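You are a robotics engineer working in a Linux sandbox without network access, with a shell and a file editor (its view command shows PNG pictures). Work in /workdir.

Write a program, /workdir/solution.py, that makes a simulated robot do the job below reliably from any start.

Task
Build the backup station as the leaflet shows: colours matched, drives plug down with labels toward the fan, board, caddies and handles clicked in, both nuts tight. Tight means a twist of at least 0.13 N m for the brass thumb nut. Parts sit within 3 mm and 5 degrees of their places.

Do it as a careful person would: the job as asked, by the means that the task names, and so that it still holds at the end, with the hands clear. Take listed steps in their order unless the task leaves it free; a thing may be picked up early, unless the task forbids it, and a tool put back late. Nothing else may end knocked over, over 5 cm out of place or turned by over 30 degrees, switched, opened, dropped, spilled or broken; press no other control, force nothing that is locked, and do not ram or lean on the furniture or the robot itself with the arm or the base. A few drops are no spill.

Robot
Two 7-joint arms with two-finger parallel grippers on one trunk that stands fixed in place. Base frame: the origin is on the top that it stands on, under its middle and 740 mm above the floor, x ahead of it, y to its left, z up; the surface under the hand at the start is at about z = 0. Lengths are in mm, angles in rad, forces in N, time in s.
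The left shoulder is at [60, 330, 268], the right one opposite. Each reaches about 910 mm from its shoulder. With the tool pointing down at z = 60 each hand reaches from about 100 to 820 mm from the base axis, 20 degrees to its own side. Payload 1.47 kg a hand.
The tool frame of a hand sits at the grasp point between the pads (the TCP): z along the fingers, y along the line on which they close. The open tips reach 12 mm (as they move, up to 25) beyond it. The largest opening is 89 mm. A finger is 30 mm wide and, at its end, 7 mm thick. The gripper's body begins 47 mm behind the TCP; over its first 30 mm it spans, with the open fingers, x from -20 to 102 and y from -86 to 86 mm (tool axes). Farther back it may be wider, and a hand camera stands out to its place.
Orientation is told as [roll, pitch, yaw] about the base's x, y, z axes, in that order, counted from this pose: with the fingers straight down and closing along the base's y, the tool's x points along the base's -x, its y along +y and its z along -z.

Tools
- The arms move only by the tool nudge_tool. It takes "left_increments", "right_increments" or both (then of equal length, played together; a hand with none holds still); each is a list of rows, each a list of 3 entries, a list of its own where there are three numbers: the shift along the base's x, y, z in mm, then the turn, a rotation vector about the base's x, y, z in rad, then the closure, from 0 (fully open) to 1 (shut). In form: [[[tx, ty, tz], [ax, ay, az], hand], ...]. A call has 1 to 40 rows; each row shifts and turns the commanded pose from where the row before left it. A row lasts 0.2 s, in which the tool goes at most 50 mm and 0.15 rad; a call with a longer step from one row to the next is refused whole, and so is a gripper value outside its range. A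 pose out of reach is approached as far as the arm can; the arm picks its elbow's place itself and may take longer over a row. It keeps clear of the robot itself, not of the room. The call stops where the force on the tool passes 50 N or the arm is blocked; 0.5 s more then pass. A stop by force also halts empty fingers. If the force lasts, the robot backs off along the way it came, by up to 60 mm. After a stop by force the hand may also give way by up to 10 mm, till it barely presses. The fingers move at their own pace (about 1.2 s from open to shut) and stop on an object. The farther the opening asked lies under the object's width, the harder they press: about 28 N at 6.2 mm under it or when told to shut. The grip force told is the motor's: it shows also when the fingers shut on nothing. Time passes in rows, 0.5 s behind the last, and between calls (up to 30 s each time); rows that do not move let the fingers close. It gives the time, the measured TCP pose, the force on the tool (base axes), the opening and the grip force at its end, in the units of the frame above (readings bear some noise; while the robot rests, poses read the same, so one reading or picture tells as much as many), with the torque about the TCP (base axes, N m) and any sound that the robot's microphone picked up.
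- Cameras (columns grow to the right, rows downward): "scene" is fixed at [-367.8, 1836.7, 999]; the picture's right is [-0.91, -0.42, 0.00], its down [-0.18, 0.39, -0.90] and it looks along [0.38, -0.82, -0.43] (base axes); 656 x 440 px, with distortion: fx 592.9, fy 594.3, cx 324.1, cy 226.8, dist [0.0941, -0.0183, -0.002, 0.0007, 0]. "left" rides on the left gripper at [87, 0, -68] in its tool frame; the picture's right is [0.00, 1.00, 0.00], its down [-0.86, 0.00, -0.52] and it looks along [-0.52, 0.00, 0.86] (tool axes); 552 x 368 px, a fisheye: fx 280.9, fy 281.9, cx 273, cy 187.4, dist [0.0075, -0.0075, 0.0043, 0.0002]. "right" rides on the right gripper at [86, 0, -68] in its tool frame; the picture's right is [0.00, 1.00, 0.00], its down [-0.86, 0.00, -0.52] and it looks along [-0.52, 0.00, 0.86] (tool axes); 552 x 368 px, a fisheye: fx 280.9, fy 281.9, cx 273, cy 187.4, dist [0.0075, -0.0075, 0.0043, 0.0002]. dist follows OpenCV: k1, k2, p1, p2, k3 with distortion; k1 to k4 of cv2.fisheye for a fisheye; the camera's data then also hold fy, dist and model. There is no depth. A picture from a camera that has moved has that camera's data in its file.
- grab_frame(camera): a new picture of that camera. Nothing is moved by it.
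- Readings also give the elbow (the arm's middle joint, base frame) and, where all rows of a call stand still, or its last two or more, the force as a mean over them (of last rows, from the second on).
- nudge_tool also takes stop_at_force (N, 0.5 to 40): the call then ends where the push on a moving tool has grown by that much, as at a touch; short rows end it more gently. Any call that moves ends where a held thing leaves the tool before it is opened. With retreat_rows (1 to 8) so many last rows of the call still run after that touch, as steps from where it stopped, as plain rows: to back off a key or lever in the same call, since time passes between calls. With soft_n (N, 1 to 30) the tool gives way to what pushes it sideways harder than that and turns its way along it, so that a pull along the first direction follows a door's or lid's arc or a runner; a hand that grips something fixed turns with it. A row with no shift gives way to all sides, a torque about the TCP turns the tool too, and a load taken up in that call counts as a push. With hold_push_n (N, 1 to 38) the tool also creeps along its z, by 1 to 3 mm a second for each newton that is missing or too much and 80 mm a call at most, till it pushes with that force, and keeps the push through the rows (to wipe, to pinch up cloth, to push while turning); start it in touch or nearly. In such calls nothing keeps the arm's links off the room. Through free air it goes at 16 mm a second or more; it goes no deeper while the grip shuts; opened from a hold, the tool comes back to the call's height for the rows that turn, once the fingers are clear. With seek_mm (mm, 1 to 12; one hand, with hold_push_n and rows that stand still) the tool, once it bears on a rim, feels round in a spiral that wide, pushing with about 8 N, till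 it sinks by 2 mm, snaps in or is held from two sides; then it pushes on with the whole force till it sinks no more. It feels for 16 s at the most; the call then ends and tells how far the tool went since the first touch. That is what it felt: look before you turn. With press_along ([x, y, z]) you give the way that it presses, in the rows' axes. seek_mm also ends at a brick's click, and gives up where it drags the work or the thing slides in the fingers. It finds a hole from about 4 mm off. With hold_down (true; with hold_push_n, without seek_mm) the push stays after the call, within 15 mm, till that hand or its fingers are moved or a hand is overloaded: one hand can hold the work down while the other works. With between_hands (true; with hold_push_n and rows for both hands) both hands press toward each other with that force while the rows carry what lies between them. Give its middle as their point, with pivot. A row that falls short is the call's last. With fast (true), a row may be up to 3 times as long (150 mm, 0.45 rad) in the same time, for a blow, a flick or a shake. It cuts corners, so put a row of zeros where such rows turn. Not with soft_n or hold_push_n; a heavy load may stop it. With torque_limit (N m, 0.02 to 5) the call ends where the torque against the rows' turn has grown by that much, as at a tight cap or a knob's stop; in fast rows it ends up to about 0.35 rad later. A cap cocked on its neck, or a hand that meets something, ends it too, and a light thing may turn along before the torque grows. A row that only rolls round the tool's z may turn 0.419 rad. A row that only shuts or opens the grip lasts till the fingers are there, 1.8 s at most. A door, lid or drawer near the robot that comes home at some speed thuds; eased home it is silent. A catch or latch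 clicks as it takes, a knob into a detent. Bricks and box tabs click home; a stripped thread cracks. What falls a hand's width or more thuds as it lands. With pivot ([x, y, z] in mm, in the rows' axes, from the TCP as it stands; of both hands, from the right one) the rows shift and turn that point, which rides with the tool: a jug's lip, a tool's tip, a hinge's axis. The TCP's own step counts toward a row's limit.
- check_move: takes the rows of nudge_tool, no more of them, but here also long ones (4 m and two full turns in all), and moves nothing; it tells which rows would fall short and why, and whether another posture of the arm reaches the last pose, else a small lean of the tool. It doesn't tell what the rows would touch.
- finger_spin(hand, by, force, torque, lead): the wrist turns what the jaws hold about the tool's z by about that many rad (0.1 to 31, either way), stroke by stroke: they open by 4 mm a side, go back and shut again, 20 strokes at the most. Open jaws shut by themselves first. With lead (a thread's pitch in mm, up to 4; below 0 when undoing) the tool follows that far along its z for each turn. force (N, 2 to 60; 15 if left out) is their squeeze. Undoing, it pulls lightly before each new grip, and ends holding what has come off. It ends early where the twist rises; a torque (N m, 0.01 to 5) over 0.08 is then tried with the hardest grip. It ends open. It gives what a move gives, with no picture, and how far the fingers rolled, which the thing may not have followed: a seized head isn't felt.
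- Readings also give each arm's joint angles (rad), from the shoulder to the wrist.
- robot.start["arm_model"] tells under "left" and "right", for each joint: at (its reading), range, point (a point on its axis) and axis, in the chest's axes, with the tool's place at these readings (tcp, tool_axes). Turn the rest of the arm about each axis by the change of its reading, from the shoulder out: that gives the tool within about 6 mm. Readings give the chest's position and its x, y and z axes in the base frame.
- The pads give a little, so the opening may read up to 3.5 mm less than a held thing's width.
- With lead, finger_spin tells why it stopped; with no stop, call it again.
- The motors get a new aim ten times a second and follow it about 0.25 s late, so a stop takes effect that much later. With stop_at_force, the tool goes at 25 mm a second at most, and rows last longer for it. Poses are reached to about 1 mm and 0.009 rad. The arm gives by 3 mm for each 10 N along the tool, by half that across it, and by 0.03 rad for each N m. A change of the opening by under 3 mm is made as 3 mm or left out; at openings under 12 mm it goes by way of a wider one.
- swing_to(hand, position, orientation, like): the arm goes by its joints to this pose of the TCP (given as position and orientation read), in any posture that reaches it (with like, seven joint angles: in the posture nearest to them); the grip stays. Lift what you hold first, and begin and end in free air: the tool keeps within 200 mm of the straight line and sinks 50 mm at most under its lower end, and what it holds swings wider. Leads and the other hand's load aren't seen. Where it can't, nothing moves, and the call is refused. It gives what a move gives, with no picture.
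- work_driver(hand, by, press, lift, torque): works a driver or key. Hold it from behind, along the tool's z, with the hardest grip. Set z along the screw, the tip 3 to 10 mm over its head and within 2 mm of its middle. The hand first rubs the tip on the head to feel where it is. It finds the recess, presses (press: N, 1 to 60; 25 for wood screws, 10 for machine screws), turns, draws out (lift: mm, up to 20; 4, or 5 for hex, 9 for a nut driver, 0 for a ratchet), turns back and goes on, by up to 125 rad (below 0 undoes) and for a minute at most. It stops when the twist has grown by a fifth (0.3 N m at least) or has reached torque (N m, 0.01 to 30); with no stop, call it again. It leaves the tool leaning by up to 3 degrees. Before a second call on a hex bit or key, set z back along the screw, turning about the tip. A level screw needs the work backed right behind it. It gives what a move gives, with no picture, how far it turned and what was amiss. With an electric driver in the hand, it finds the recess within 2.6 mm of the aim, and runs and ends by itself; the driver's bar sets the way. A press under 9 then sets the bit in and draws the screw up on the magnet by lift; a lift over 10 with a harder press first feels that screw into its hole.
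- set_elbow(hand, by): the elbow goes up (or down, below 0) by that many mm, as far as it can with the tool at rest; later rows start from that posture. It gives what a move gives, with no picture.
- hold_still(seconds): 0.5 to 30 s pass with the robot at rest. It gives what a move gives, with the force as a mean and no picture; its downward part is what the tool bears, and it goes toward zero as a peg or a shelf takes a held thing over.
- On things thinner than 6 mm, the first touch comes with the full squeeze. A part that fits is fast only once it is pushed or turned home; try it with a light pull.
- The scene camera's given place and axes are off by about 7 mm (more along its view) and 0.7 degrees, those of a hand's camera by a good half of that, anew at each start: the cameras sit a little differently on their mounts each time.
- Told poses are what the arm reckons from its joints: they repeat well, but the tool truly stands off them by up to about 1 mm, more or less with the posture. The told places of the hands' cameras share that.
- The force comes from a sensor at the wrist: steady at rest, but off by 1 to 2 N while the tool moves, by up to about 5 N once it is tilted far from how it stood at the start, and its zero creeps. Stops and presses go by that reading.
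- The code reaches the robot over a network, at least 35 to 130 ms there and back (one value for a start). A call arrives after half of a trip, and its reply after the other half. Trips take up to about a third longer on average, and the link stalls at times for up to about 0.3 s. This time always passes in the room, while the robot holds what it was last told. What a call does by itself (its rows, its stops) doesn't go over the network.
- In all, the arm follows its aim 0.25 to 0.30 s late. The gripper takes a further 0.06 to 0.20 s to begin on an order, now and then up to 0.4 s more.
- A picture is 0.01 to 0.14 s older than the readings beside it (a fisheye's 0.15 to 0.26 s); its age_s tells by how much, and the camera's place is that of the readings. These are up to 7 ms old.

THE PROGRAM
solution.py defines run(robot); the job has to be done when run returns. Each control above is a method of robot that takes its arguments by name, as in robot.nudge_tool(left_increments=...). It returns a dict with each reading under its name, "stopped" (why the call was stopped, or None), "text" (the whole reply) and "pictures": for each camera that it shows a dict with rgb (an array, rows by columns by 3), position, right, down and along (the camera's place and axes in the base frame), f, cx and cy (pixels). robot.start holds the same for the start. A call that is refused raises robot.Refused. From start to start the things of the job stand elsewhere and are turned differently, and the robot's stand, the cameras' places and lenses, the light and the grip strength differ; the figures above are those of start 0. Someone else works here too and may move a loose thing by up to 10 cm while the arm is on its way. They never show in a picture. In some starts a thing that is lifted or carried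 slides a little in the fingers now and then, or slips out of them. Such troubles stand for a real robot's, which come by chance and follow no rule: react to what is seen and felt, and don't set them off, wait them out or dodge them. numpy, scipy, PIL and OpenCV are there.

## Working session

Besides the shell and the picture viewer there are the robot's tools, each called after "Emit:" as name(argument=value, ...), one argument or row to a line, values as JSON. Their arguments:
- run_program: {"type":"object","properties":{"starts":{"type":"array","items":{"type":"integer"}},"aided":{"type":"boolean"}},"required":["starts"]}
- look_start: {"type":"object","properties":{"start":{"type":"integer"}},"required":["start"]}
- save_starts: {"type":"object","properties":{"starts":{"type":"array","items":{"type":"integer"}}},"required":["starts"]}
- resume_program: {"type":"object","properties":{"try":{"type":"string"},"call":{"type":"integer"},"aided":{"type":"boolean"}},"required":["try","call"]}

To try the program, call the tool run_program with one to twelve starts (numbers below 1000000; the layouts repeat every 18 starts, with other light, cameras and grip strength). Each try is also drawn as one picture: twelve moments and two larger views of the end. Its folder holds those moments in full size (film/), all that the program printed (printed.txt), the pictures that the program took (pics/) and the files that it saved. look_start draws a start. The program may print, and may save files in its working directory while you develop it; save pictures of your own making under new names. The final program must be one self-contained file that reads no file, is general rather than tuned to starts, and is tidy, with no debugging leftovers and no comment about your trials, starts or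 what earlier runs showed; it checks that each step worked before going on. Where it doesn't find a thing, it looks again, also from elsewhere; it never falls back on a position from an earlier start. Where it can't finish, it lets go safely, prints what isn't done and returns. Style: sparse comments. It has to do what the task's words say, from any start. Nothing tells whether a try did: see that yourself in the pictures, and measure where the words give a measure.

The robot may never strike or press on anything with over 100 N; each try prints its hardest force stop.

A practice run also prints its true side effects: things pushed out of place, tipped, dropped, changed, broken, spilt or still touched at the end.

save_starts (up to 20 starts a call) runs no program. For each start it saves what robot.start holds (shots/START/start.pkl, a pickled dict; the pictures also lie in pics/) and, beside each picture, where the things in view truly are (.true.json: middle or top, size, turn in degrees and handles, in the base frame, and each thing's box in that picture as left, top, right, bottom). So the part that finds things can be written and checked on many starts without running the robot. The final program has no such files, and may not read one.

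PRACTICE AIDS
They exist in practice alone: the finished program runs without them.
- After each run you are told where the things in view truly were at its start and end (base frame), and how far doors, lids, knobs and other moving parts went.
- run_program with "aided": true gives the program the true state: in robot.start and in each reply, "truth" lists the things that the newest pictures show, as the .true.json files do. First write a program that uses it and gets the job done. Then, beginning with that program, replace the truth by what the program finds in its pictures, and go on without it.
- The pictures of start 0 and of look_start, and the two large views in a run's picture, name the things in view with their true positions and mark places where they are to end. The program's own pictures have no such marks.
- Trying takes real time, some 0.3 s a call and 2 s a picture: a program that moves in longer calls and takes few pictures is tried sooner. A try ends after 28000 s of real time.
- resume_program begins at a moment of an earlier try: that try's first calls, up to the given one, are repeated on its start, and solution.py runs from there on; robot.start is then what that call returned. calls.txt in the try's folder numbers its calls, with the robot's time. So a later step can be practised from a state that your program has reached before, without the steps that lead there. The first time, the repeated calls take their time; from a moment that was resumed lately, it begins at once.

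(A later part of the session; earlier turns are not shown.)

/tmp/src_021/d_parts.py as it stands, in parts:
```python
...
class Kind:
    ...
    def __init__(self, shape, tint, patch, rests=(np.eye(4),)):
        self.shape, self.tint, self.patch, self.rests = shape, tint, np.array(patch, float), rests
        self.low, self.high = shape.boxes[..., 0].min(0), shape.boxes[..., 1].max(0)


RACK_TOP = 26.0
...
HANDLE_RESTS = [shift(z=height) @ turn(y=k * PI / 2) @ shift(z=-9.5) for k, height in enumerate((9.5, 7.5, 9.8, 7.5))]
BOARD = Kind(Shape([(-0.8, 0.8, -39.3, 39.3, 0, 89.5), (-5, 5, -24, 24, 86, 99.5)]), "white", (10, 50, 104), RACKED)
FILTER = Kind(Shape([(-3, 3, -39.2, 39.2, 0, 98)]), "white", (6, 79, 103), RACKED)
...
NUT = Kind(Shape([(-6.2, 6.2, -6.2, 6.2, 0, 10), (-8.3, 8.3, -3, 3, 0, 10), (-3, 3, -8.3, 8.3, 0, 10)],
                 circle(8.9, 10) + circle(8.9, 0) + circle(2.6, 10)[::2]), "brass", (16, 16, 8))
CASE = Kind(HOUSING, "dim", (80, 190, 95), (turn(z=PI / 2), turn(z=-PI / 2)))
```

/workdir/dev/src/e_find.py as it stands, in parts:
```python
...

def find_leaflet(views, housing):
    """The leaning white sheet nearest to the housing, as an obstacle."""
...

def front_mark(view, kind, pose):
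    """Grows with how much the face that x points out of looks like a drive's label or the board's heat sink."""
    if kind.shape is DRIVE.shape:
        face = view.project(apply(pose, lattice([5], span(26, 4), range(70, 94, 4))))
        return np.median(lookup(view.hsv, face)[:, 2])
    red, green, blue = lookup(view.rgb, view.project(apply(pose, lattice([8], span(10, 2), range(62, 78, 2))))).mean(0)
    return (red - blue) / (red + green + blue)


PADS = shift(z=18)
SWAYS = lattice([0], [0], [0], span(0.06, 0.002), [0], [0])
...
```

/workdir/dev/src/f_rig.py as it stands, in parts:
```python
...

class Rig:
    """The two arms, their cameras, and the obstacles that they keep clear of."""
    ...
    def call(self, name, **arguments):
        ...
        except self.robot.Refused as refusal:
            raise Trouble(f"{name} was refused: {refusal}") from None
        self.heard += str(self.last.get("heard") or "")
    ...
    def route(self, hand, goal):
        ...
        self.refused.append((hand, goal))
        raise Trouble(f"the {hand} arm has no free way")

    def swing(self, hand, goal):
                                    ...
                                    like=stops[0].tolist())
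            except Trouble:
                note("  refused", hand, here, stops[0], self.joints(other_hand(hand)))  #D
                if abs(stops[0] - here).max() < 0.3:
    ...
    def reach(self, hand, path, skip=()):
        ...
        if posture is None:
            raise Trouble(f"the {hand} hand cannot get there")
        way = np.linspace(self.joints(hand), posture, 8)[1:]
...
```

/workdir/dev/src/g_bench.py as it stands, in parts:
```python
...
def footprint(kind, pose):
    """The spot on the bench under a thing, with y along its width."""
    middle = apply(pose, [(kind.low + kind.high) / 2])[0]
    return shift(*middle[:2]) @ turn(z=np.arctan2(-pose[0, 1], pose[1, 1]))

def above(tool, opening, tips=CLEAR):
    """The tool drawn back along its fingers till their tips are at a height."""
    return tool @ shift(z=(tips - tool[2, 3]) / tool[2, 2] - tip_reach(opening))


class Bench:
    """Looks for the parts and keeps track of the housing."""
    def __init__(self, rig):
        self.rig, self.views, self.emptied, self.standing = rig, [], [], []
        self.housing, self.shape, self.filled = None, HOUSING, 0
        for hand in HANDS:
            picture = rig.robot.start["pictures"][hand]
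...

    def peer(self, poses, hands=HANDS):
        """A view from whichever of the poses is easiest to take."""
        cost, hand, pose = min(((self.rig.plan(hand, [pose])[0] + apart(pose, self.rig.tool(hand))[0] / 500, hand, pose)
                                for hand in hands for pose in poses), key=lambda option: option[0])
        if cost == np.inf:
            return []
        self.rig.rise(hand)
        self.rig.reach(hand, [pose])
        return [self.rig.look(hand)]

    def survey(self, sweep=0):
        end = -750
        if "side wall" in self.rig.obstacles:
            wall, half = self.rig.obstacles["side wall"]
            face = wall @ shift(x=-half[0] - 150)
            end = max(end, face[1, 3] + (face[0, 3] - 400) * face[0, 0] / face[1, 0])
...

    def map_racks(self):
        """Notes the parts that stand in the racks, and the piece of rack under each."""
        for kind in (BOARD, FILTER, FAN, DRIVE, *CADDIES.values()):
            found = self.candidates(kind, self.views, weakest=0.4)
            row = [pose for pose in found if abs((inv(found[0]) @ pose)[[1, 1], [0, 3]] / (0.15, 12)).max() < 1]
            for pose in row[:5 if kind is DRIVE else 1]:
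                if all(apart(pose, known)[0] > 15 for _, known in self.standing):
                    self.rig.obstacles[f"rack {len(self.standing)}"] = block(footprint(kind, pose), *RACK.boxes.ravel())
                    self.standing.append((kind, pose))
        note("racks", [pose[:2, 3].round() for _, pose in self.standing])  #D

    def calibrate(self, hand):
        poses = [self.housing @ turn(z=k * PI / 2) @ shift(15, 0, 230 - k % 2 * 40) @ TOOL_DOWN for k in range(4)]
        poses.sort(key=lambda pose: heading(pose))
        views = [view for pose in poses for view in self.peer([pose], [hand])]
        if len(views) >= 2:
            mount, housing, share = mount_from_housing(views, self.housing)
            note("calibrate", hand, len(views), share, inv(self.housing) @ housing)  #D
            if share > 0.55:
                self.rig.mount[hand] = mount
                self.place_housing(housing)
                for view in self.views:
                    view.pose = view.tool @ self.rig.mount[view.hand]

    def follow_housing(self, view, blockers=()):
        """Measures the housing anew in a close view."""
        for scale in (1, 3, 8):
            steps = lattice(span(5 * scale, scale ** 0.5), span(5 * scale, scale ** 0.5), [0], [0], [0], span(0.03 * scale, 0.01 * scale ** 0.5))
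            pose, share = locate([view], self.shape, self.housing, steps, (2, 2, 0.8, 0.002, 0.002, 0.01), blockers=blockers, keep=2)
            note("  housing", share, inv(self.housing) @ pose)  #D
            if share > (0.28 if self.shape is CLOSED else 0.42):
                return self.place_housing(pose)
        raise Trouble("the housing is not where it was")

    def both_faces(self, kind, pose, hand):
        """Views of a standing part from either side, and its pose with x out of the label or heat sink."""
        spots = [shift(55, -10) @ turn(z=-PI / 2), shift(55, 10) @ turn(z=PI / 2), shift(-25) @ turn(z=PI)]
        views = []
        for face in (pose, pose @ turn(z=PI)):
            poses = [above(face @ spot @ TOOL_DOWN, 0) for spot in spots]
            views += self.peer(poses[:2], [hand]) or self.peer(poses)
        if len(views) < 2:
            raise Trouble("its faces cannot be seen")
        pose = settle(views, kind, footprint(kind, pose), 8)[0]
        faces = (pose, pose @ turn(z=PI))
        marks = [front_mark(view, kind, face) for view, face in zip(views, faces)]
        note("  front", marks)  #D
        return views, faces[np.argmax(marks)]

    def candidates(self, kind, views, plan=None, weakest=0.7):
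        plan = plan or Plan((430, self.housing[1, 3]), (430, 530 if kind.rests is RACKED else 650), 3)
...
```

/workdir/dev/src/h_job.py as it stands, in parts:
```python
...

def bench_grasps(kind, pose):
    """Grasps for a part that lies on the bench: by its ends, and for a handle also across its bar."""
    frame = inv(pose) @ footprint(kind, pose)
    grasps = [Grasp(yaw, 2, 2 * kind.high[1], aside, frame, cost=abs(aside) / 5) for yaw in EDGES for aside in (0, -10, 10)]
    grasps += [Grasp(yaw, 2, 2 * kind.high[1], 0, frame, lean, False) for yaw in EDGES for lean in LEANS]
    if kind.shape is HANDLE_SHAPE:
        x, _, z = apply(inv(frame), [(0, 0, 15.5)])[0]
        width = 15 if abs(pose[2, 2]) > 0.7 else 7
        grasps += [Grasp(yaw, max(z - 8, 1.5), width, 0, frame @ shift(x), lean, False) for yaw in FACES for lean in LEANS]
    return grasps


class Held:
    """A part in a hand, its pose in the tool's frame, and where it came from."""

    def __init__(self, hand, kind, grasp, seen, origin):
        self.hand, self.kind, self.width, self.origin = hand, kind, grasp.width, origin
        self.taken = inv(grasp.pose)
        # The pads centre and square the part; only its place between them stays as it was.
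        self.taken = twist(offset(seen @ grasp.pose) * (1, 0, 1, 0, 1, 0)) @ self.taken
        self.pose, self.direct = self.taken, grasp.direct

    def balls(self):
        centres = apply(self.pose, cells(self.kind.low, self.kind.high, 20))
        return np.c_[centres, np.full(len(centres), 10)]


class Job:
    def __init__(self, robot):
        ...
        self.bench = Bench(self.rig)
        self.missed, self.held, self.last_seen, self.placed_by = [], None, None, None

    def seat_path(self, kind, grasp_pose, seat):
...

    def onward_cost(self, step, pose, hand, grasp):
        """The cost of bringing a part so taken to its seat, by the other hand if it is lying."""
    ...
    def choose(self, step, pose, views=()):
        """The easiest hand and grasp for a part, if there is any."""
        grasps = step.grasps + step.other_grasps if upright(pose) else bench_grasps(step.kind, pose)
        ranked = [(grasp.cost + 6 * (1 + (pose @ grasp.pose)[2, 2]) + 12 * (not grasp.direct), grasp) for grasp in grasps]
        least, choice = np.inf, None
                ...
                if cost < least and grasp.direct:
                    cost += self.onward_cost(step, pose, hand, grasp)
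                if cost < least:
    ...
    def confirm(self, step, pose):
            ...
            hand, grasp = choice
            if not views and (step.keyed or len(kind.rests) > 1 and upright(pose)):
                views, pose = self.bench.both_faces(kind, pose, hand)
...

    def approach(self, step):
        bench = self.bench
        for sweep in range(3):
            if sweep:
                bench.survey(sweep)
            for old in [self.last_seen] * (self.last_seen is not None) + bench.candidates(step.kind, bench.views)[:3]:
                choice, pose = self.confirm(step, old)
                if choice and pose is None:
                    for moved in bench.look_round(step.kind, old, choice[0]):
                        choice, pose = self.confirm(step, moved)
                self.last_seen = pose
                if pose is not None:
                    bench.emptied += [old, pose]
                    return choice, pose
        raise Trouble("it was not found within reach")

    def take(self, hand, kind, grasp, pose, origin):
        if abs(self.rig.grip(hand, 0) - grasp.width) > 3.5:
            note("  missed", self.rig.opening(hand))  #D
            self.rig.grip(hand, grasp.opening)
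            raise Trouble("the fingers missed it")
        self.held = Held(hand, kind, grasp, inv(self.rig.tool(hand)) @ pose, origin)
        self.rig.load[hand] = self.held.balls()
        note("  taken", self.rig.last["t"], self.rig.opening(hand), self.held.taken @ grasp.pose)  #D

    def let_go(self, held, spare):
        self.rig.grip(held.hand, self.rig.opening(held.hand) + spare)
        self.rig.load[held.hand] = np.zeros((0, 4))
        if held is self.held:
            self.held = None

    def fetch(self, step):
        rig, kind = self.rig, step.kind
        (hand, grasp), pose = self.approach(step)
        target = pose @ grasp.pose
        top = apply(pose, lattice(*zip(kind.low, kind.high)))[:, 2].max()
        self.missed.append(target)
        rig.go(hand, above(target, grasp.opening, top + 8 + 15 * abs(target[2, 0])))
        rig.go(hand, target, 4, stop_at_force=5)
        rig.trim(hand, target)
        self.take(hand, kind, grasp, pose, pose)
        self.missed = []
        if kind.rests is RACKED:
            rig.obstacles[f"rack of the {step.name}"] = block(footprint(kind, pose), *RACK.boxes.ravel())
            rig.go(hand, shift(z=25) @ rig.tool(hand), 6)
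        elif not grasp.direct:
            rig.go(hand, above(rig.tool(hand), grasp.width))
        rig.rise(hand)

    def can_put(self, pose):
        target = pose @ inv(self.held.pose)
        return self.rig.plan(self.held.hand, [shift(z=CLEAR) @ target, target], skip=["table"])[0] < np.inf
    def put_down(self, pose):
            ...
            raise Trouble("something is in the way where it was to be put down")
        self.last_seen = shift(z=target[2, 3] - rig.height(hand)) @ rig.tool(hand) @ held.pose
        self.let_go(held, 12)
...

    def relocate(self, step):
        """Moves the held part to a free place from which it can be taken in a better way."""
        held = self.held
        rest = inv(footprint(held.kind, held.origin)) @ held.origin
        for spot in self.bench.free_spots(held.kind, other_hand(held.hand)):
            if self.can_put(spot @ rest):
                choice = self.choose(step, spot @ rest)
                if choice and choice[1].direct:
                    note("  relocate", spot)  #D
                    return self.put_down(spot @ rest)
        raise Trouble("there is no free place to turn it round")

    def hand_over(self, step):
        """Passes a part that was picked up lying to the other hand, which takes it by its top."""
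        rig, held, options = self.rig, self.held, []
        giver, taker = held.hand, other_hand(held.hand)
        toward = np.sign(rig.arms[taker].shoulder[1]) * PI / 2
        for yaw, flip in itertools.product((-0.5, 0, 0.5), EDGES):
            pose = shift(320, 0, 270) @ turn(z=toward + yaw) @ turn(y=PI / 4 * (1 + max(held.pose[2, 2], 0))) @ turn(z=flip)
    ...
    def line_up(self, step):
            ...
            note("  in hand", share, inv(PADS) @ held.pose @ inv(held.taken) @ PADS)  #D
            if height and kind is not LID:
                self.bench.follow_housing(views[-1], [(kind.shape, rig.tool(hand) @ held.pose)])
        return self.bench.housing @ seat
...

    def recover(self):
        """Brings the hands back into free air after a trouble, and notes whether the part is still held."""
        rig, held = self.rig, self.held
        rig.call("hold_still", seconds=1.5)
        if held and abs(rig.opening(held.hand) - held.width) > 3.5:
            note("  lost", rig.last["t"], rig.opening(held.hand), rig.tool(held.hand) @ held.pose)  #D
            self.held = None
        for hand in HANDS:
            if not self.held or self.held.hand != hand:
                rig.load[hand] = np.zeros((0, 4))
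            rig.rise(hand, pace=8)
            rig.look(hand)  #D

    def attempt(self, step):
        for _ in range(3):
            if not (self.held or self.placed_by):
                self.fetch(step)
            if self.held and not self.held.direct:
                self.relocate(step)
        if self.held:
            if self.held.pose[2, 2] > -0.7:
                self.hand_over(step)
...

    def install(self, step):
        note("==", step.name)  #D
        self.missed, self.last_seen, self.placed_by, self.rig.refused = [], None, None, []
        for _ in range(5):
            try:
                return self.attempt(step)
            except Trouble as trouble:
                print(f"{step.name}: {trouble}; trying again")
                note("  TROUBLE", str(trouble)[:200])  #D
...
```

```bash
cd /workdir/dev; cat data.py | head -60; cat drops.py; cat fake.py | head -60
```

```text
import lib,pickle,time,json,glob
from lib import save,grid,up
from sol import *
import sol
STARTS=[0,3,7,9,12,13,16,17]
def truth(i):
    o={}
    for c in ('scene','left','right'):
        t=json.load(open(f'/workdir/shots/{i%18}/pics/000_{c}.true.json'))
        for x in (t if isinstance(t,list) else t['things']): o[x['name'],tuple(x['centre'])]=x
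    return list(o.values())
def tpose(x,z=0): return shift(*x['centre'][:2],z)@turn(z=np.radians(x['yaw']))
def get(i,n): return [x for x in truth(i) if x['name']==n]
def load(i,cal=True):
    S=pickle.load(open(f'/workdir/runs/007_start{i}/shots.pkl','rb')); M={}; H=tpose(get(i,'backup station housing')[0]); info={}
    def mk(s,m):
        v=View(s[2],s[1],reading_pose(s[3],s[1]),m,s[3][s[1]+'_opening']); v.tag=s[0]; v.hand=s[1]; return v
    for s in S[:2]:
        h=s[1]; M[h]=mount_from_fingers(mk(s,inv(reading_pose(s[3],h))@picture_pose(s[2])))
        vs=[mk(x,M[h]) for x in S if x[:2]==('cal',h)]
        if vs and cal: m,hh,sh=mount_from_housing(vs,H); info[h]=(M[h],m,hh,sh,H); M[h]=m
    return [mk(s,M[s[1]]) for s in S],info
def img(v,g=0.75): return (255*np.clip(v.rgb if hasattr(v,'rgb') else v,0,1)**g).astype(np.uint8)
def draw(v,items,k=3,crop=True,pad=15,size=None,g=0.6,box=None):
    im=up(img(v,g),k); al=[]
    for n,it in enumerate(items):
        uv=(it[0].visible(v,*it[1:])[1]+.5)*k-.5; al.append(uv)
        for u in uv.round().astype(int): im[u[1]:u[1]+2,u[0]:u[0]+2]=[(255,0,255),(0,255,255),(255,128,0)][n%3]
    if box is not None: im=im[box[1]*k:box[3]*k,box[0]*k:box[2]*k]
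    elif crop and len(al[0]):
        al=al[0] if crop==1 else np.vstack(al); a=np.maximum(al.min(0)-pad*k,0).astype(int); b=(al.max(0)+pad*k).astype(int); im=im[a[1]:b[1],a[0]:b[0]]
    if size: f=size/max(im.shape); im=cv2.resize(im,None,fx=f,fy=f,interpolation=cv2.INTER_AREA)
    return np.ascontiguousarray(im)
def mv(m): return np.r_[m[:3,3],lib.logm(m[:3,:3]@lib.CAMR.T)*1000]
def off(p): return (offset(p)*[1,1,1,1e3,1e3,1e3]).round(1)
PAL=dict(table=(0,70,70),dark=(60,0,60),white=(255,255,255),wood=(160,90,20),red=(255,0,0),yellow=(255,255,0),green=(0,255,0),blue=(60,60,255))
def classes(v):
    o=np.full(v.rgb.shape,120,np.uint8)*(v.free[...,None]>0)
    for k,c in PAL.items(): o[v.mask(k)>0]=c
    return o.astype(np.uint8)
def load8(run='008_start0',i=0):
    M={h:x[1] for h,x in load(i)[1].items()}; V=[]
    for f in sorted(glob.glob(f'/workdir/runs/{run}/shot???.pkl')):
        s=pickle.load(open(f,'rb')); v=View(s[2],s[1],reading_pose(s[3],s[1]),M[s[1]],s[3][s[1]+'_opening']); v.tag=s[0]; v.hand=s[1]; v.last=s[3]; v.truth=s[4]; V.append(v)
    return V
def plane(v,pose,axes,r0,r1,res=0.2,g=0.55,gridstep=10):
    a=np.arange(*r0,res); b=np.arange(*r1,res)[::-1]; P=np.zeros((len(b),len(a),3)); P[...,axes[0]]=a[None]; P[...,axes[1]]=b[:,None]
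    im=img(lookup(v.rgb,v.project(apply(pose,P)),cv2.INTER_CUBIC),g)
    for k in np.nonzero(abs((a+res/2)%gridstep)<res*.99)[0]: im[::4,k]=[255,0,255] if abs(a[k])>1 else [255,255,0]
    for k in np.nonzero(abs((b+res/2)%gridstep)<res*.99)[0]: im[k,::4]=[255,0,255] if abs(b[k])>1 else [255,255,0]
    return im
class Run:
    def __init__(s,run):
        s.raw=[]; f=open(glob.glob(f'/workdir/runs/{run}')[0]+'/views.pkl','rb')
        while 1:
            try: s.raw.append(pickle.load(f))
            except EOFError: break
    def __getitem__(s,k):
        h,p,T,M,o,x=s.raw[k]; p=dict(p); p['rgb']=cv2.imdecode(p['rgb'],1); v=View(p,h,T,M,o); v.extra=x; return v
import re
from state import *
def drops(pre='022'):
    """(run, step k, drop pose xyz, yaw, [view numbers], truth)"""
    out=[]
    for d in sorted(glob.glob('../runs/%s*'%pre)):
        for l in open(d+'/log.txt'):
            m=re.search(r' p(\d+) +drop (\d+) <(.*)\|(.*)>',l)
            if m: cur=[d[8:],int(m[2]),twist(np.r_[list(map(float,m[3].split())),np.array(list(map(float,m[4].split())))/1e3]),int(m[1])+1]
            m=re.search(r' p(\d+) +truth (.*)',l)
            if m: cur[3]=list(range(cur[3],int(m[1])+1)); out.append(cur+[m[2]])
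    return out
def crop(v,p,r=45,size=180):
    c=v.project(np.array(p,float)).astype(int); im=np.pad(img(v,0.65),((150,150),(150,150),(0,0))); c=np.clip(c,0,(552,368))+150
    return cv2.resize(im[c[1]-r:c[1]+r,c[0]-r:c[0]+r],(size,size),interpolation=cv2.INTER_CUBIC)
import lib,pickle,time,copy
from sol import *
class Fake:
    class Refused(Exception): pass
    def __init__(s,i):
        s.start=pickle.load(open(f'/workdir/shots/{i}/start.pkl','rb')); s.st=dict(s.start); s.st['stopped']=None; s.arms={h:Arm(s.start,h) for h in HANDS}; s.n=0
    def setq(s,h,q):
        T=s.arms[h].tool(np.array(q)); s.st=dict(s.st); s.st[h+'_joint angles']=list(q); s.st[h+'_position']=T[:3,3].tolist(); s.st[h+'_orientation']=lib.eul(T[:3,:3]).tolist(); return s.st
    def swing_to(s,hand,position,orientation,like): s.n+=1; return s.setq(hand,like)
    def nudge_tool(s,**k):
        h=[h for h in HANDS if h+"_increments" in k][0]; q=np.array([s.st[h+"_joint angles"]])
        for t,r,c in k[h+"_increments"]:
            T=s.arms[h].tool(q[0]); p=T[:3,3]+t; T=turn(*r)@T; T[:3,3]=p; q=s.arms[h].follow(q,T)
        s.setq(h,q[0]); s.st[h+"_opening"]=88.9*(1-c); return s.st
    def hold_still(s,seconds): return s.st
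    def grab_frame(s,camera): return s.start
```

```bash
cd /workdir/dev; cp -r src /tmp/src_022; cat > e.py <<'EOF'
from ed import *
# ---- geometry / parts
sub('d_parts.py','''        self.low, self.high = shape.boxes[..., 0].min(0), shape.boxes[..., 1].max(0)
''','''        self.low, self.high = shape.boxes[..., 0].min(0), shape.boxes[..., 1].max(0)
        self.middle = (self.low + self.high) / 2
''')
sub('d_parts.py','''circle(2.6, 10)[::2]), "brass", (16, 16, 8))''','''circle(2.6, 10)[::2]), "brass", (16, 16, 8), NUT_RESTS)''')
sub('d_parts.py','''BOARD = Kind''','''NUT_RESTS = [np.eye(4)] + [turn(z=k * PI / 8) @ shift(z=8.4) @ turn(y=PI / 2) @ shift(z=-5) for k in range(8)]
BOARD = Kind''')
sub('g_bench.py','[(kind.low + kind.high) / 2]','[kind.middle]')
# ---- finding
sub('e_find.py','''def find_leaflet(''','''def paint(mask, view, blocks, value):
    for pose, half in blocks:
        for middle in cells(-half, half, 45):
            corners = apply(pose, middle + lattice(*[(-1, 1)] * 3) * half / (half // 22.5 + 1))
            cv2.fillConvexPoly(mask, cv2.convexHull(np.rint(view.project(corners)).astype(np.int32)), value)


def novelty(view, kind, bare, racks, others):
    """Above 0 where a view shows the kind's colour in place of bare bench or rack, below 0 where it shows these."""
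    was_bare = np.zeros(view.free.shape, np.uint8)
    column, row = np.clip(np.rint(view.project(bare)), 0, np.array(was_bare.shape[::-1]) - 1).astype(int).T
    was_bare[row, column] = 1
    was_bare = cv2.erode(cv2.dilate(was_bare, np.ones((5, 5))), np.ones((9, 9)))
    paint(was_bare, view, racks, 1)
    paint(was_bare, view, others, 0)
    ground = np.maximum(view.mask("table"), view.mask("wood"))
    if kind.tint in BAYS:
        own = view.mask(kind.tint) * (1 + was_bare) / 2
    else:
        own = np.maximum(view.free * (view.hsv[..., 1] < 0.25), view.mask("blue") * (kind is BOARD)) * (1 - ground) * was_bare
    slope = norm(np.dstack([cv2.Sobel(view.rgb, -1, *order) for order in ((0, 1), (1, 0))])) / (0.16 + 0.6 * norm(view.rgb))
    edge = cv2.GaussianBlur(np.tanh(slope), (0, 0), 1)
    return cv2.dilate(own, np.ones((3, 3))) * (0.5 + edge) - 1.5 * cv2.erode(ground, np.ones((3, 3)))


def find_fallen(views, novelties, kind, near, blockers, dice, count=30000):
    """The pose of a tall part that may stand askew, lean or lie anywhere near a pose, and how well it fits."""
    plan = Plan(near[:2, 3], (230, 230), 2.5)
    grid = np.stack([plan.at(z) for z in np.arange(-2.5, 140, 2.5)], 2).astype(np.float32)
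    evidence = sum(lookup(layer, view.project(grid)) for view, layer in zip(views, novelties)) / len(views)
    evidence[..., 0] = -2
    shape = kind.shape.moved(shift(*-kind.middle))
    inner = np.vstack([cells(*box.T, 8) for box in shape.boxes])
    points = np.vstack([dice.permutation(shape.points)[:110], dice.permutation(inner)[:20]])

    def merit(poses):
        cell = np.clip(np.rint((apply(poses, points) - grid[0, 0, 0]) / 2.5), 0, np.array(evidence.shape) - 1).astype(int)
        return evidence[cell[..., 0], cell[..., 1], cell[..., 2]].mean(-1) - norm(poses[..., :2, 3] - near[:2, 3]) / 1500

    def anywhere(low, high):
        return shift(*near[:2, 3]) @ twists(dice.uniform((-200, -200, low, 0, 0, -PI), (200, 200, high, 0, 0, PI), (count, 6)))

    on_edge = twists(np.outer(dice.integers(4, size=count), (0, 0, 0, PI / 2, 0, 0)))
    fits = []
    for poses in (near @ shift(*kind.middle) @ twists(dice.normal((0, 0, 10, 0, 0, 0), (12, 12, 8, 0.35, 0.35, 0.06), (count, 6))),
                  anywhere(kind.high[0], kind.high[0] + 3) @ turn(y=PI / 2),
                  anywhere(39, 50) @ on_edge,
                  anywhere(10, 60) @ twists(dice.normal(0, (0, 0, 0, 0, 2, 0), (count, 6))) @ on_edge):
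        for keep, size in ((150, 7), (120, 5), (100, 4), (80, 3), (60, 2), (50, 1.5), (40, 1), (40, 0.7)):
            steps = dice.normal(0, np.repeat((size, size / 35), 3), (80, 6)) * (dice.random((80, 6)) < 0.6)
            trials = poses[np.argsort(-merit(poses))[:keep], None] @ twists(np.vstack([np.zeros(6), steps]))
            poses = trials[np.arange(keep), merit(trials).argmax(1)]
        distinct = []
        for pose in poses[np.argsort(-merit(poses))]:
            if all(np.greater(apart(pose, other), (4, 0.12)).any() for other in distinct):
                distinct.append(pose)
        fits += [fit(views, shape, pose, (3, 3, 3, 0.06, 0.06, 0.06), (5, 4, 3, 2, 1.5), blockers) for pose in distinct[:4]]
    pose, share = max(fits, key=lambda found: found[1] + 0.5 * merit(found[0]))
    return right_way_round(views, kind, pose, near), share


def right_way_round(views, kind, middle, before):
    """Of the poses that give a fallen part the same outline, the one that its marks and its pose before speak for."""
    def merit(pose):
        likely = -apart(pose, before)[1] - apart(pose, before)[0] / 100
        for view, (face, sign) in itertools.product(views * (kind in (BOARD, DRIVE)), ((pose, 1), (pose @ turn(z=PI), -1))):
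            facing = unit(view.eye - middle[:3, 3]) @ face[:3, 0]
            likely += sign * max(facing - 0.45, 0) * np.clip(20 * front_mark(view, kind, face), -2, 4)
        return likely

    rolls = np.arange(0, 2 * PI, PI / 2 if kind is FAN else PI if kind in (FILTER, DRIVE) else 2 * PI)
    return max((middle @ turn(x=roll) @ turn(z=yaw) @ shift(*-kind.middle) for roll, yaw in lattice(rolls, (0, PI))), key=merit)


def find_leaflet(''')
put('e_find.py','front_mark','''
def front_mark(view, kind, pose):
    """Above 0 if the face that x points out of looks like a drive's label or the board's heat sink."""
    if kind is DRIVE:
        face = view.project(apply(pose, lattice([5], span(26, 4), range(70, 94, 4))))
        return np.median(lookup(view.hsv, face)[:, 2]) - 0.21
    red, green, blue = lookup(view.rgb, view.project(apply(pose, lattice([8], span(10, 2), range(62, 78, 2))))).mean(0)
    return (red - blue) / (red + green + blue + 1e-6) - 0.1
''')
# ---- rig
sub('f_rig.py','''class Rig:''','''class NoWay(Trouble):
    """A move was not made."""


class Rig:''')
sub('f_rig.py','raise Trouble(f"{name} was refused','raise NoWay(f"{name} was refused')
sub('f_rig.py','raise Trouble(f"the {hand} arm has no','raise NoWay(f"the {hand} arm has no')
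sub('f_rig.py','raise Trouble(f"the {hand} hand cannot','raise NoWay(f"the {hand} hand cannot')
sub('f_rig.py','''            except Trouble:
''','''            except NoWay:
''')
# ---- bench
sub('g_bench.py','''        self.rig, self.views, self.emptied, self.standing = rig, [], [], []
        self.housing, self.shape, self.filled = None, HOUSING, 0
''','''        self.rig, self.views, self.emptied, self.standing, self.racks = rig, [], [], [], []
        self.housing, self.shape, self.filled, self.bare = None, HOUSING, 0, None
''')
put('g_bench.py','peer','''
    def peer(self, poses, hands=HANDS):
        """A view from whichever of the poses is easiest to take, in a list that is empty if there is none."""
        options = [(self.rig.plan(hand, [pose])[0] + apart(pose, self.rig.tool(hand))[0] / 500, hand, pose)
                   for hand in hands for pose in poses]
        for cost, hand, pose in sorted(options, key=lambda option: option[0])[:2]:
            if cost < np.inf:
                self.rig.rise(hand)
                try:
                    self.rig.reach(hand, [pose])
                except NoWay:
                    continue
                return [self.rig.look(hand)]
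        return []
''')
put('g_bench.py','map_racks','''
    def map_racks(self):
        """Notes where the bench is bare, and the parts that stand in the racks."""
        self.bare = BENCH.at(0)[bare_table(self.views)[0]]
        for kind in (BOARD, FILTER, FAN, DRIVE, *CADDIES.values()):
            found = self.candidates(kind, self.views, weakest=0.4)
            row = [pose for pose in found if abs((inv(found[0]) @ pose)[[1, 1], [0, 3]] / (0.15, 12)).max() < 1]
            for pose in row[:5 if kind is DRIVE else 1]:
                if all(apart(pose, known)[0] > 15 for _, known in self.standing):
                    self.add_rack(footprint(kind, pose))
                    self.standing.append((kind, pose))
        note("racks", [pose[:2, 3].round() for _, pose in self.standing])  #D

    def add_rack(self, spot):
        self.rig.obstacles[f"rack {len(self.racks)}"] = block(spot, *RACK.boxes.ravel())
        self.racks.append(spot)
        self.standing = [(kind, pose) for kind, pose in self.standing if apart(pose, spot)[0] > 16]

    def neighbours(self, grow):
        return [block(pose, *np.c_[kind.low - grow, kind.high + grow].ravel()) for kind, pose in self.standing]

    def seek_fallen(self, kind, near):
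        """Looks from all sides for a tall part that was lost above a pose."""
        racks = [block(spot, -40, 40, -65, 65, 0, RACK_TOP) for spot in self.racks]
        others = self.neighbours(1) + [self.rig.obstacles["housing"]]
        blockers = [(other.shape, pose) for other, pose in self.standing] + [(RACK, spot) for spot in self.racks]
        blockers = [(HOUSING, self.housing)] + [blocker for blocker in blockers if apart(blocker[1], near)[0] < 250]
        spot, views = near, []
        for hand in HANDS:
            self.rig.grip(hand, 88)
        for yaws in (np.arange(4) + k / 2 for k in range(3)):
            for yaw in yaws * PI / 2:
                views += self.peer([spot @ turn(z=yaw + off) @ shift(-40, 0, 255) @ TOOL_DOWN for off in (-0.4, 0, 0.4)])
            if len(views) > 1:
                layers = [novelty(view, kind, self.bare, racks, others) for view in views[-7:]]
                pose, share = find_fallen(views[-7:], layers, kind, near, blockers, self.rig.dice)
                note("  fallen", len(views), share, inv(near) @ pose)  #D
                if share > (0.58 if len(views) < 5 else 0.48) and apart(spot, footprint(kind, pose))[0] < 60:
                    return pose
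                spot = footprint(kind, pose)
        raise Trouble("it fell and was not found")
''')
put('g_bench.py','both_faces','''
    def both_faces(self, kind, pose, hand):
        """Views of a standing part from either side, and its pose with x out of the label or heat sink."""
        spots = [shift(55, -10) @ turn(z=-PI / 2), shift(55, 10) @ turn(z=PI / 2), shift(-25) @ turn(z=PI)]
        views = []
        for face in (pose, pose @ turn(z=PI)):
            poses = [above(face @ spot @ TOOL_DOWN, 0) for spot in spots]
            views += self.peer(poses[:2], [hand]) or self.peer(poses)
        if not views:
            raise Trouble("its faces cannot be seen")
        pose = settle(views, kind, footprint(kind, pose), 8)[0]
        marks = [front_mark(view, kind, pose) if apply(inv(pose), [view.eye])[0, 0] > 0
                 else -front_mark(view, kind, pose @ turn(z=PI)) for view in views]
        note("  front", marks)  #D
        return views, pose if sum(marks) > 0 else pose @ turn(z=PI)
''')
# ---- job
put('h_job.py','bench_grasps','''
def bench_grasps(kind, pose):
    """Grasps for a handle or nut that lies on its side or back: by its ends, and for a handle also across its bar."""
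    frame = inv(pose) @ footprint(kind, pose)
    if kind is NUT:
        return [Grasp(yaw, 1, 17.5, -4 * np.sign(lean), frame, lean, False, 9 * (0.8 - abs(lean)), 10)
                for yaw, lean in lattice(EDGES, (-0.8, -0.6, 0.6, 0.8))]
    grasps = [Grasp(yaw, 2, 2 * kind.high[1], aside, frame, cost=abs(aside) / 5) for yaw in EDGES for aside in (0, -10, 10)]
    grasps += [Grasp(yaw, 2, 2 * kind.high[1], 0, frame, lean, False) for yaw in EDGES for lean in LEANS]
    x, _, z = apply(inv(frame), [(0, 0, 15.5)])[0]
    width = 15 if abs(pose[2, 2]) > 0.7 else 7
    return grasps + [Grasp(yaw, max(z - 8, 1.5), width, 0, frame @ shift(x), lean, False) for yaw in FACES for lean in LEANS]


def fallen_grasps(step, pose):
    """Grasps for a tall part that has fallen: across its width or its thickness, from whichever side is up."""
    kind, grasps = step.kind, step.grasps + step.other_grasps
    thick, wide, long = np.ptp(kind.shape.boxes[0, 0]), 2 * kind.high[1], kind.shape.boxes[0, 2, 1]
    for yaw, deep, aside in lattice(EDGES, (18, 11), (0, -9, 9)):
        cost = 6 - deep / 6 + abs(aside) / 9
        grasps += [Grasp(yaw, long - deep, wide, aside, cost=cost), Grasp(yaw, -deep, wide, aside, turn(x=PI), cost=cost + 4)]
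    for yaw, side, back, lean in lattice(EDGES, FACES, (37, 52, 70), (0, -0.3, 0.3, -0.6, 0.6)):
        place, cost = shift(z=kind.high[2] - back), 7 + back / 30 + 3 * abs(lean)
        grasps += [Grasp(yaw, -deep, wide, 0, place @ turn(y=side), lean, cost=cost + 4 / deep) for deep in (10, 6, 4, 3, 2, 1)]
        grasps += [Grasp(yaw + PI / 2, wide / 2 - 17, thick, 0, place @ turn(x=side), lean, cost=cost + 9 * (kind is DRIVE))]
    return [grasp for grasp in grasps if (pose @ grasp.pose)[2, 2] < -0.55 and apply(
        pose @ grasp.pose, lattice((-15, 15), np.multiply((-1, 1), grasp.width / 2 + 7), [tip_reach(grasp.width)]))[:, 2].min() > 0]
''')
sub('h_job.py','''        self.missed, self.held, self.last_seen, self.placed_by = [], None, None, None
''','''        self.missed, self.last_seen, self.held, self.fell_at, self.placed_by = [], {}, None, None, None
''')
put('h_job.py','onward_cost','''
    def onward_cost(self, step, hand, grasp):
        """The cost of bringing a part so taken to its seat, by the other hand unless it is held by its top."""
        if grasp.pose[2, 2] < -0.95:
            return self.best_seat(step, hand, grasp.pose, grasp.width)[0]
        if grasp.pose[2, 0] > 0.5 or grasp.pose[2, 2] < -0.1:
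            return np.inf
        return min(self.best_seat(step, other_hand(hand), way.pose, way.width)[0] for way in step.grasps)
''')
sub('h_job.py','self.onward_cost(step, pose, hand, grasp)','self.onward_cost(step, hand, grasp)')
sub('h_job.py','''        grasps = step.grasps + step.other_grasps if upright(pose) else bench_grasps(step.kind, pose)
''','''        if self.fell_at is not None:
            grasps = fallen_grasps(step, pose)
        else:
            grasps = step.grasps + step.other_grasps if upright(pose) else bench_grasps(step.kind, pose)
''')
sub('h_job.py','len(kind.rests) > 1 and upright(pose)','kind.shape is HANDLE_SHAPE and upright(pose)')
put('h_job.py','approach','''
    def approach(self, step):
        bench, kind = self.bench, step.kind
        for sweep in range(3):
            if sweep:
                bench.survey(sweep)
            for old in self.last_seen.pop(kind, []) + bench.candidates(kind, bench.views)[:3]:
                choice, pose = self.confirm(step, old)
                if choice and pose is None:
                    for moved in bench.look_round(kind, old, choice[0]):
                        choice, pose = self.confirm(step, moved)
                if pose is not None:
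                    self.last_seen[kind] = [pose]
                    bench.emptied += [old, pose]
                    return choice, pose
        raise Trouble("it was not found within reach")

    def approach_fallen(self, step):
        rig = self.rig
        pose = self.bench.seek_fallen(step.kind, self.fell_at)
        lasting, rig.obstacles = rig.obstacles, {**rig.obstacles, **dict(enumerate(self.bench.neighbours(-1)))}
        choice, rig.obstacles = self.choose(step, pose), lasting
        if not choice:
            raise Trouble("it fell where the hands cannot get at it")
        hand, grasp = choice
        rig.grip(hand, grasp.opening)
        rig.reach(hand, [above(pose @ grasp.pose, grasp.opening), pose @ grasp.pose], ["table"])
        rig.look(hand)  #D
        return choice, pose
''')
put('h_job.py','fetch','''
    def fetch(self, step):
        rig, kind, fallen = self.rig, step.kind, self.fell_at is not None
        (hand, grasp), pose = self.approach_fallen(step) if fallen else self.approach(step)
        target = pose @ grasp.pose
        top = apply(pose, lattice(*zip(kind.low, kind.high)))[:, 2].max()
        self.missed.append(target)
        rig.go(hand, above(target, grasp.opening, top + 8))
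        rig.go(hand, target, 4, stop_at_force=5)
        rig.trim(hand, target)
        self.take(hand, kind, grasp, pose, pose)
        self.missed, self.fell_at = [], None
        if kind.rests is RACKED:
            if not fallen:
                self.bench.add_rack(footprint(kind, pose))
            rig.go(hand, rig.tool(hand) @ shift(z=-25), 6)
        elif not grasp.direct:
            rig.go(hand, above(rig.tool(hand), grasp.width))
        rig.rise(hand)
''')
put('g_bench.py','above','''
def above(tool, opening, tips=CLEAR):
    """The tool drawn back along its fingers till the lowest corner of their tips is at a height."""
    corner = abs(tool[2, :2]) @ (15, opening / 2 + 7)
    return tool @ shift(z=min((tips + corner - tool[2, 3]) / tool[2, 2] - tip_reach(opening), 1000))
'''.replace('min((tips + corner - tool[2, 3]) / tool[2, 2] - tip_reach(opening), 1000)','(tips + corner - tool[2, 3]) / tool[2, 2] - tip_reach(opening)'))
sub('h_job.py','self.last_seen = shift(z=target[2, 3] - rig.height(hand)) @ rig.tool(hand) @ held.pose','self.last_seen[held.kind] = [footprint(NUT, pose) if held.kind is NUT else pose]')
put('h_job.py','relocate','''
    def relocate(self, step):
        """Moves the held part to a free place from which it can be taken in a better way."""
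        held = self.held
        rest = landing = inv(footprint(held.kind, held.origin)) @ held.origin
        if held.kind is NUT and not upright(rest):
            # With the hand's lean undone and a little more, the nut is tipped so far that it drops flat.
            lean = np.sign((held.origin @ inv(held.pose))[2, 0])
            tipped = TOOL_DOWN @ turn(y=-0.25 * lean) @ held.pose
            rest, landing = np.eye(4), shift(*((0, 0, 10) - apply(tipped, [NUT.middle])[0])) @ tipped
        for spot in self.bench.free_spots(held.kind, other_hand(held.hand)):
            if self.can_put(spot @ landing):
                choice = self.choose(step, spot @ rest)
                if choice and choice[1].direct:
                    note("  relocate", spot, (held.origin @ inv(held.pose))[2, 0], (landing @ inv(held.pose))[2, 0], landing[2, 2])  #D
                    return self.put_down(spot @ landing)
        raise Trouble("there is no free place to turn it round")
''')
put('h_job.py','recover','''
    def recover(self):
        """Brings the hands back into free air after a trouble, and notes where a part was lost."""
        rig, held = self.rig, self.held
        rig.call("hold_still", seconds=1.5)
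        if held and abs(rig.opening(held.hand) - held.width) > 3.5:
            pose = rig.tool(held.hand) @ held.pose
            note("  lost", rig.last["t"], rig.opening(held.hand), pose)  #D
            self.let_go(held, 6)
            if (abs((inv(self.bench.housing) @ pose)[:3, 3]) < (END, 20, RIM + 40)).all():
                self.placed_by = held.hand
            elif held.kind.rests is RACKED:
                self.fell_at = footprint(held.kind, pose) @ RACKED[0]
            else:
                self.last_seen[held.kind] = [footprint(held.kind, pose) @ held.kind.rests[0]]
        for hand in HANDS:
            if not self.held or self.held.hand != hand:
                rig.load[hand] = np.zeros((0, 4))
            rig.rise(hand, pace=8)
            rig.look(hand)  #D
''')
put('h_job.py','attempt','''
    def install(self, step):
        for _ in range(4):
            if not (self.held or self.placed_by):
                self.fetch(step)
            if self.held and not self.held.direct:
                self.relocate(step)
        if self.held:
            if self.held.pose[2, 2] > -0.7:
                self.hand_over(step)
            self.rig.heard = ""
            self.insert(step)
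        elif not self.placed_by:
            raise Trouble("it cannot be taken in a way that leads to its seat")
        if step.kind is NUT:
            self.tighten(step, self.placed_by)
        self.press_home(step, self.placed_by)
        self.last_seen.pop(step.kind, None)
        self.bench.fill_housing(max(self.bench.filled, step.seats[0][2, 3] + step.kind.high[2]))
'''.replace('def install','def install_'))
put('h_job.py','install','''
    def set_aside(self, step):
        if not self.held:
            self.fetch(step)
        self.relocate(step)

    def free_nuts(self, step):
        """Moves a nut that the closed housing would put out of reach while the housing is still low."""
        for pose in self.bench.candidates(NUT, self.bench.views)[:2]:
            self.bench.fill_housing(CLOSED.boxes[..., 2, 1].max())
            choices = [self.choose(step, self.bench.housing @ shift(y=doubt) @ inv(self.bench.housing) @ pose) for doubt in (-3, 3)]
            self.bench.fill_housing(0)
            if not all(choices) and self.choose(step, pose):
                self.last_seen[NUT] = [pose]
                return self.persist(self.set_aside, step)

    def persist(self, action, step):
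        note("==", step.name, action.__name__ * (action != self.install))  #D
        self.missed, self.placed_by, self.rig.refused = [], None, []
        for _ in range(6):
            try:
                return action(step)
            except Trouble as trouble:
                print(f"{step.name}: {trouble}; trying again")
                note("  TROUBLE", str(trouble)[:200])  #D
                self.recover()
        action(step)

    def prepare(self, steps):
        self.bench.find_housing()
        for hand in HANDS:
            self.bench.calibrate(hand)
        self.bench.map_racks()
        self.free_nuts(steps[-1])
''')
sub('h_job.py','def install_','def install')
sub('h_job.py','''        job.bench.find_housing()
        for hand in HANDS:
            job.bench.calibrate(hand)
        while steps:
            job.install(steps[0])''','''        job.prepare(steps)
        while steps:
            job.persist(job.install, steps[0])''')
sub('h_job.py','''            if height and kind is not LID:
''','''            if kind is DRIVE and not height and shows_front(views[-1], kind, rig.tool(hand) @ held.pose) < -0.05:
                held.pose = held.taken = held.taken @ turn(z=PI)
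                raise Trouble("its label is on the other side")
            if height and kind is not LID:
''')
sub('e_find.py','''PADS = shift''','''def shows_front(view, kind, pose):
    """Above 0 if the face in view, front or back, looks as it should in this pose."""
    if apply(inv(pose), [view.eye])[0, 0] > 0:
        return front_mark(view, kind, pose)
    return -front_mark(view, kind, pose @ turn(z=PI))


PADS = shift''')
sub('g_bench.py','''[front_mark(view, kind, pose) if apply(inv(pose), [view.eye])[0, 0] > 0
                 else -front_mark(view, kind, pose @ turn(z=PI)) for view in views]''','[shows_front(view, kind, pose) for view in views]')
sub('e_find.py','''        for view, (face, sign) in itertools.product(views * (kind in (BOARD, DRIVE)), ((pose, 1), (pose @ turn(z=PI), -1))):
            facing = unit(view.eye - middle[:3, 3]) @ face[:3, 0]
            likely += sign * max(facing - 0.45, 0) * np.clip(20 * front_mark(view, kind, face), -2, 4)
''','''        for view in views if kind in (BOARD, DRIVE) else ():
            facing = abs(unit(view.eye - middle[:3, 3]) @ pose[:3, 0])
            likely += max(facing - 0.45, 0) * np.clip(20 * shows_front(view, kind, pose), -4, 4)
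''')
for f in ('e_find.py','g_bench.py','h_job.py'): sub(f,'shows_front','face_match',0)
EOF
./py e.py
cat > hook_a.py <<'EOF'
KINDS=[BOARD,FILTER,FAN,DRIVE,*CADDIES.values(),*HANDLES.values(),LID,NUT]
def save_state(job,k):
    b=job.bench; vs=[dict(v.__dict__,rgb=v.rgb.astype(np.float16),free=v.free>0,hsv=0,masks={}) for v in b.views]
    more=dict(standing=[(KINDS.index(a),p) for a,p in b.standing],racks=b.racks,filled=b.filled,bare=b.bare.astype(np.float32),last_seen={KINDS.index(a):p for a,p in job.last_seen.items()})
    pickle.dump(({k:v for k,v in job.rig.__dict__.items() if k not in ('robot','arms','last')},vs,b.housing,b.emptied,LOG['c'],more),open('state%d.pkl'%k,'wb'))
def load_state(f):
    job=Job.__new__(Job); job.rig=r=Rig.__new__(Rig); job.bench=b=Bench.__new__(Bench)
    rd,vs,b.housing,b.emptied,c,more=pickle.load(open(f,'rb')); r.__dict__.update(rd)
    r.arms={h:Arm(rd['start'],h) for h in HANDS}; b.rig=r; job.held=job.fell_at=job.placed_by=None; job.missed=[]; b.views=[]
    b.standing=[(KINDS[a],p) for a,p in more['standing']]; b.racks=more['racks']; b.bare=more['bare']; b.fill_housing(more['filled']); job.last_seen={KINDS[a]:p for a,p in more['last_seen'].items()}
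    for x in vs: v=View.__new__(View); v.__dict__.update(x); v.rgb=v.rgb.astype(np.float32); v.free=v.free.astype(np.float32); v.hsv=cv2.cvtColor(v.rgb,cv2.COLOR_RGB2HSV); b.views.append(v)
    return job,c
def run(robot):
    k0,k1=0,99; S=leaflet_steps()
    if RESUME:
        d,k0,k1=RESUME; job,LOG['c']=load_state('/workdir/runs/'+d+'/state%d.pkl'%k0); job.rig.robot=robot; job.rig.last=robot.start
    else:
        job=Job(robot); job.rig.start={k:robot.start[k] for k in ('arm_model','chest position')}
    LOG['extra']=lambda:(job.bench.housing,job.held and (job.held.taken,job.held.pose))
    try:
        if not RESUME: job.prepare(S)
        for k,s in list(enumerate(S))[k0:k1+1]:
            save_state(job,k); job.persist(job.install,s)
        note('ALL DONE')
    except Exception: note('FAILED',traceback.format_exc()[-700:])
    try: job.withdraw()
    except Exception: note('FAILED',traceback.format_exc()[-700:])
def print(*a): pass
RESUME=None
EOF
python3 - <<'EOF'
s=open('state.py').read()
s=s.replace("b.standing=[];","b.standing=[]; b.racks=[]; job.fell_at=None; job.last_seen={};")
s=s.replace("    r.last={}\n","""    if len(pickle.load(open(d+'/state%d.pkl'%k,'rb')))>5: job=load_state(d+'/state%d.pkl'%k)[0]; r=job.rig
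    r.last={}
""")
s+="exec(open('hook_a.py').read().split('def run')[0])\n"
open('state.py','w').write(s)
EOF
./mk hook_log.py hook_a.py; cat > t.py <<'EOF'
from state import *
j=job_at('020_start87',16); r=j.rig; S=leaflet_steps(); j.bench.fill_housing(141.5)
print(fmt(j.bench.housing))
for k in (16,17):
  s=S[k]
  for h in HANDS: print(k,h,[fmt(r.plan(h,j.seat_path(NUT,s.grasps[0].pose,x),17.5,HOUSING_PARTS)[0]) for x in s.seats])
  j.choose(s,shift(275,-228))
EOF
./py t.py; ./st 020_start87 'nut' 130 | grep -E 'choice|TROUB|==|reloc|refus|no way' | uniq -c -f2 | head -30
```

```text
<371.7 -129.0 0.0|-0 -0 -1772>
16 left ['0.31', '0.87', 'inf', 'inf', 'inf', 'inf', 'inf', '0.49']
16 right ['inf', 'inf', '0.24', '0.93', 'inf', 'inf', 'inf', 'inf']
  choice 14.7 [right False 0.00]
17 left ['0.37', 'inf', 'inf', 'inf', 'inf', 'inf', 'inf', '0.39']
17 right ['inf', '0.20', '0.27', 'inf', 'inf', 'inf', 'inf', 'inf']
  choice 14.7 [right False 0.00]
      1 c756 p104 == nut at the board end
      1 c756 p104 choice 2.18 [right True 0.0]
      1 c769 p106 refused right [2.07 -0.69 -0.7 2.64 2.67 -1.11 -2.22] [0.74 -0.01 0.0 2.2 -0.0 0.96 -2.2] [-0.4 -0.76 -0.01 2.29 -0.0 1.
      1 c769 p106 refused right [2.07 -0.69 -0.7 2.64 2.67 -1.11 -2.22] [1.4 -0.35 -0.35 2.42 1.33 -0.07 -2.21] [-0.4 -0.76 -0.01 2.29 -0.
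      1 c770 p106 refused right [1.73 -0.52 -0.52 2.52 2.01 -0.59 -2.22] [1.4 -0.35 -0.35 2.42 1.33 -0.07 -2.21] [-0.4 -0.76 -0.01 2.29 0.
      1 c794 p109 == nut at the fan end
      1 c794 p109 choice 13.4 [left False 0.0]
      3 c817 p113 choice 13.2 [left False 0.0]
      1 c817 p113 TROUBLE there is no free place to turn it round
      3 c828 p117 choice 13.2 [left False 0.0]
      1 c828 p117 TROUBLE there is no free place to turn it round
      3 c839 p121 choice 13.2 [left False 0.0]
      1 c839 p121 TROUBLE there is no free place to turn it round
      3 c850 p125 choice 13.2 [left False 0.0]
      1 c850 p125 TROUBLE there is no free place to turn it round
      3 c861 p129 choice 13.2 [left False 0.0]
      1 c861 p129 choice 0.88 [right True 0.0]
      1 c861 p129 relocate <280.0 -40.0 0.0|0 0 1571>
      1 c867 p129 choice 0.29 [left True 0.0]
```

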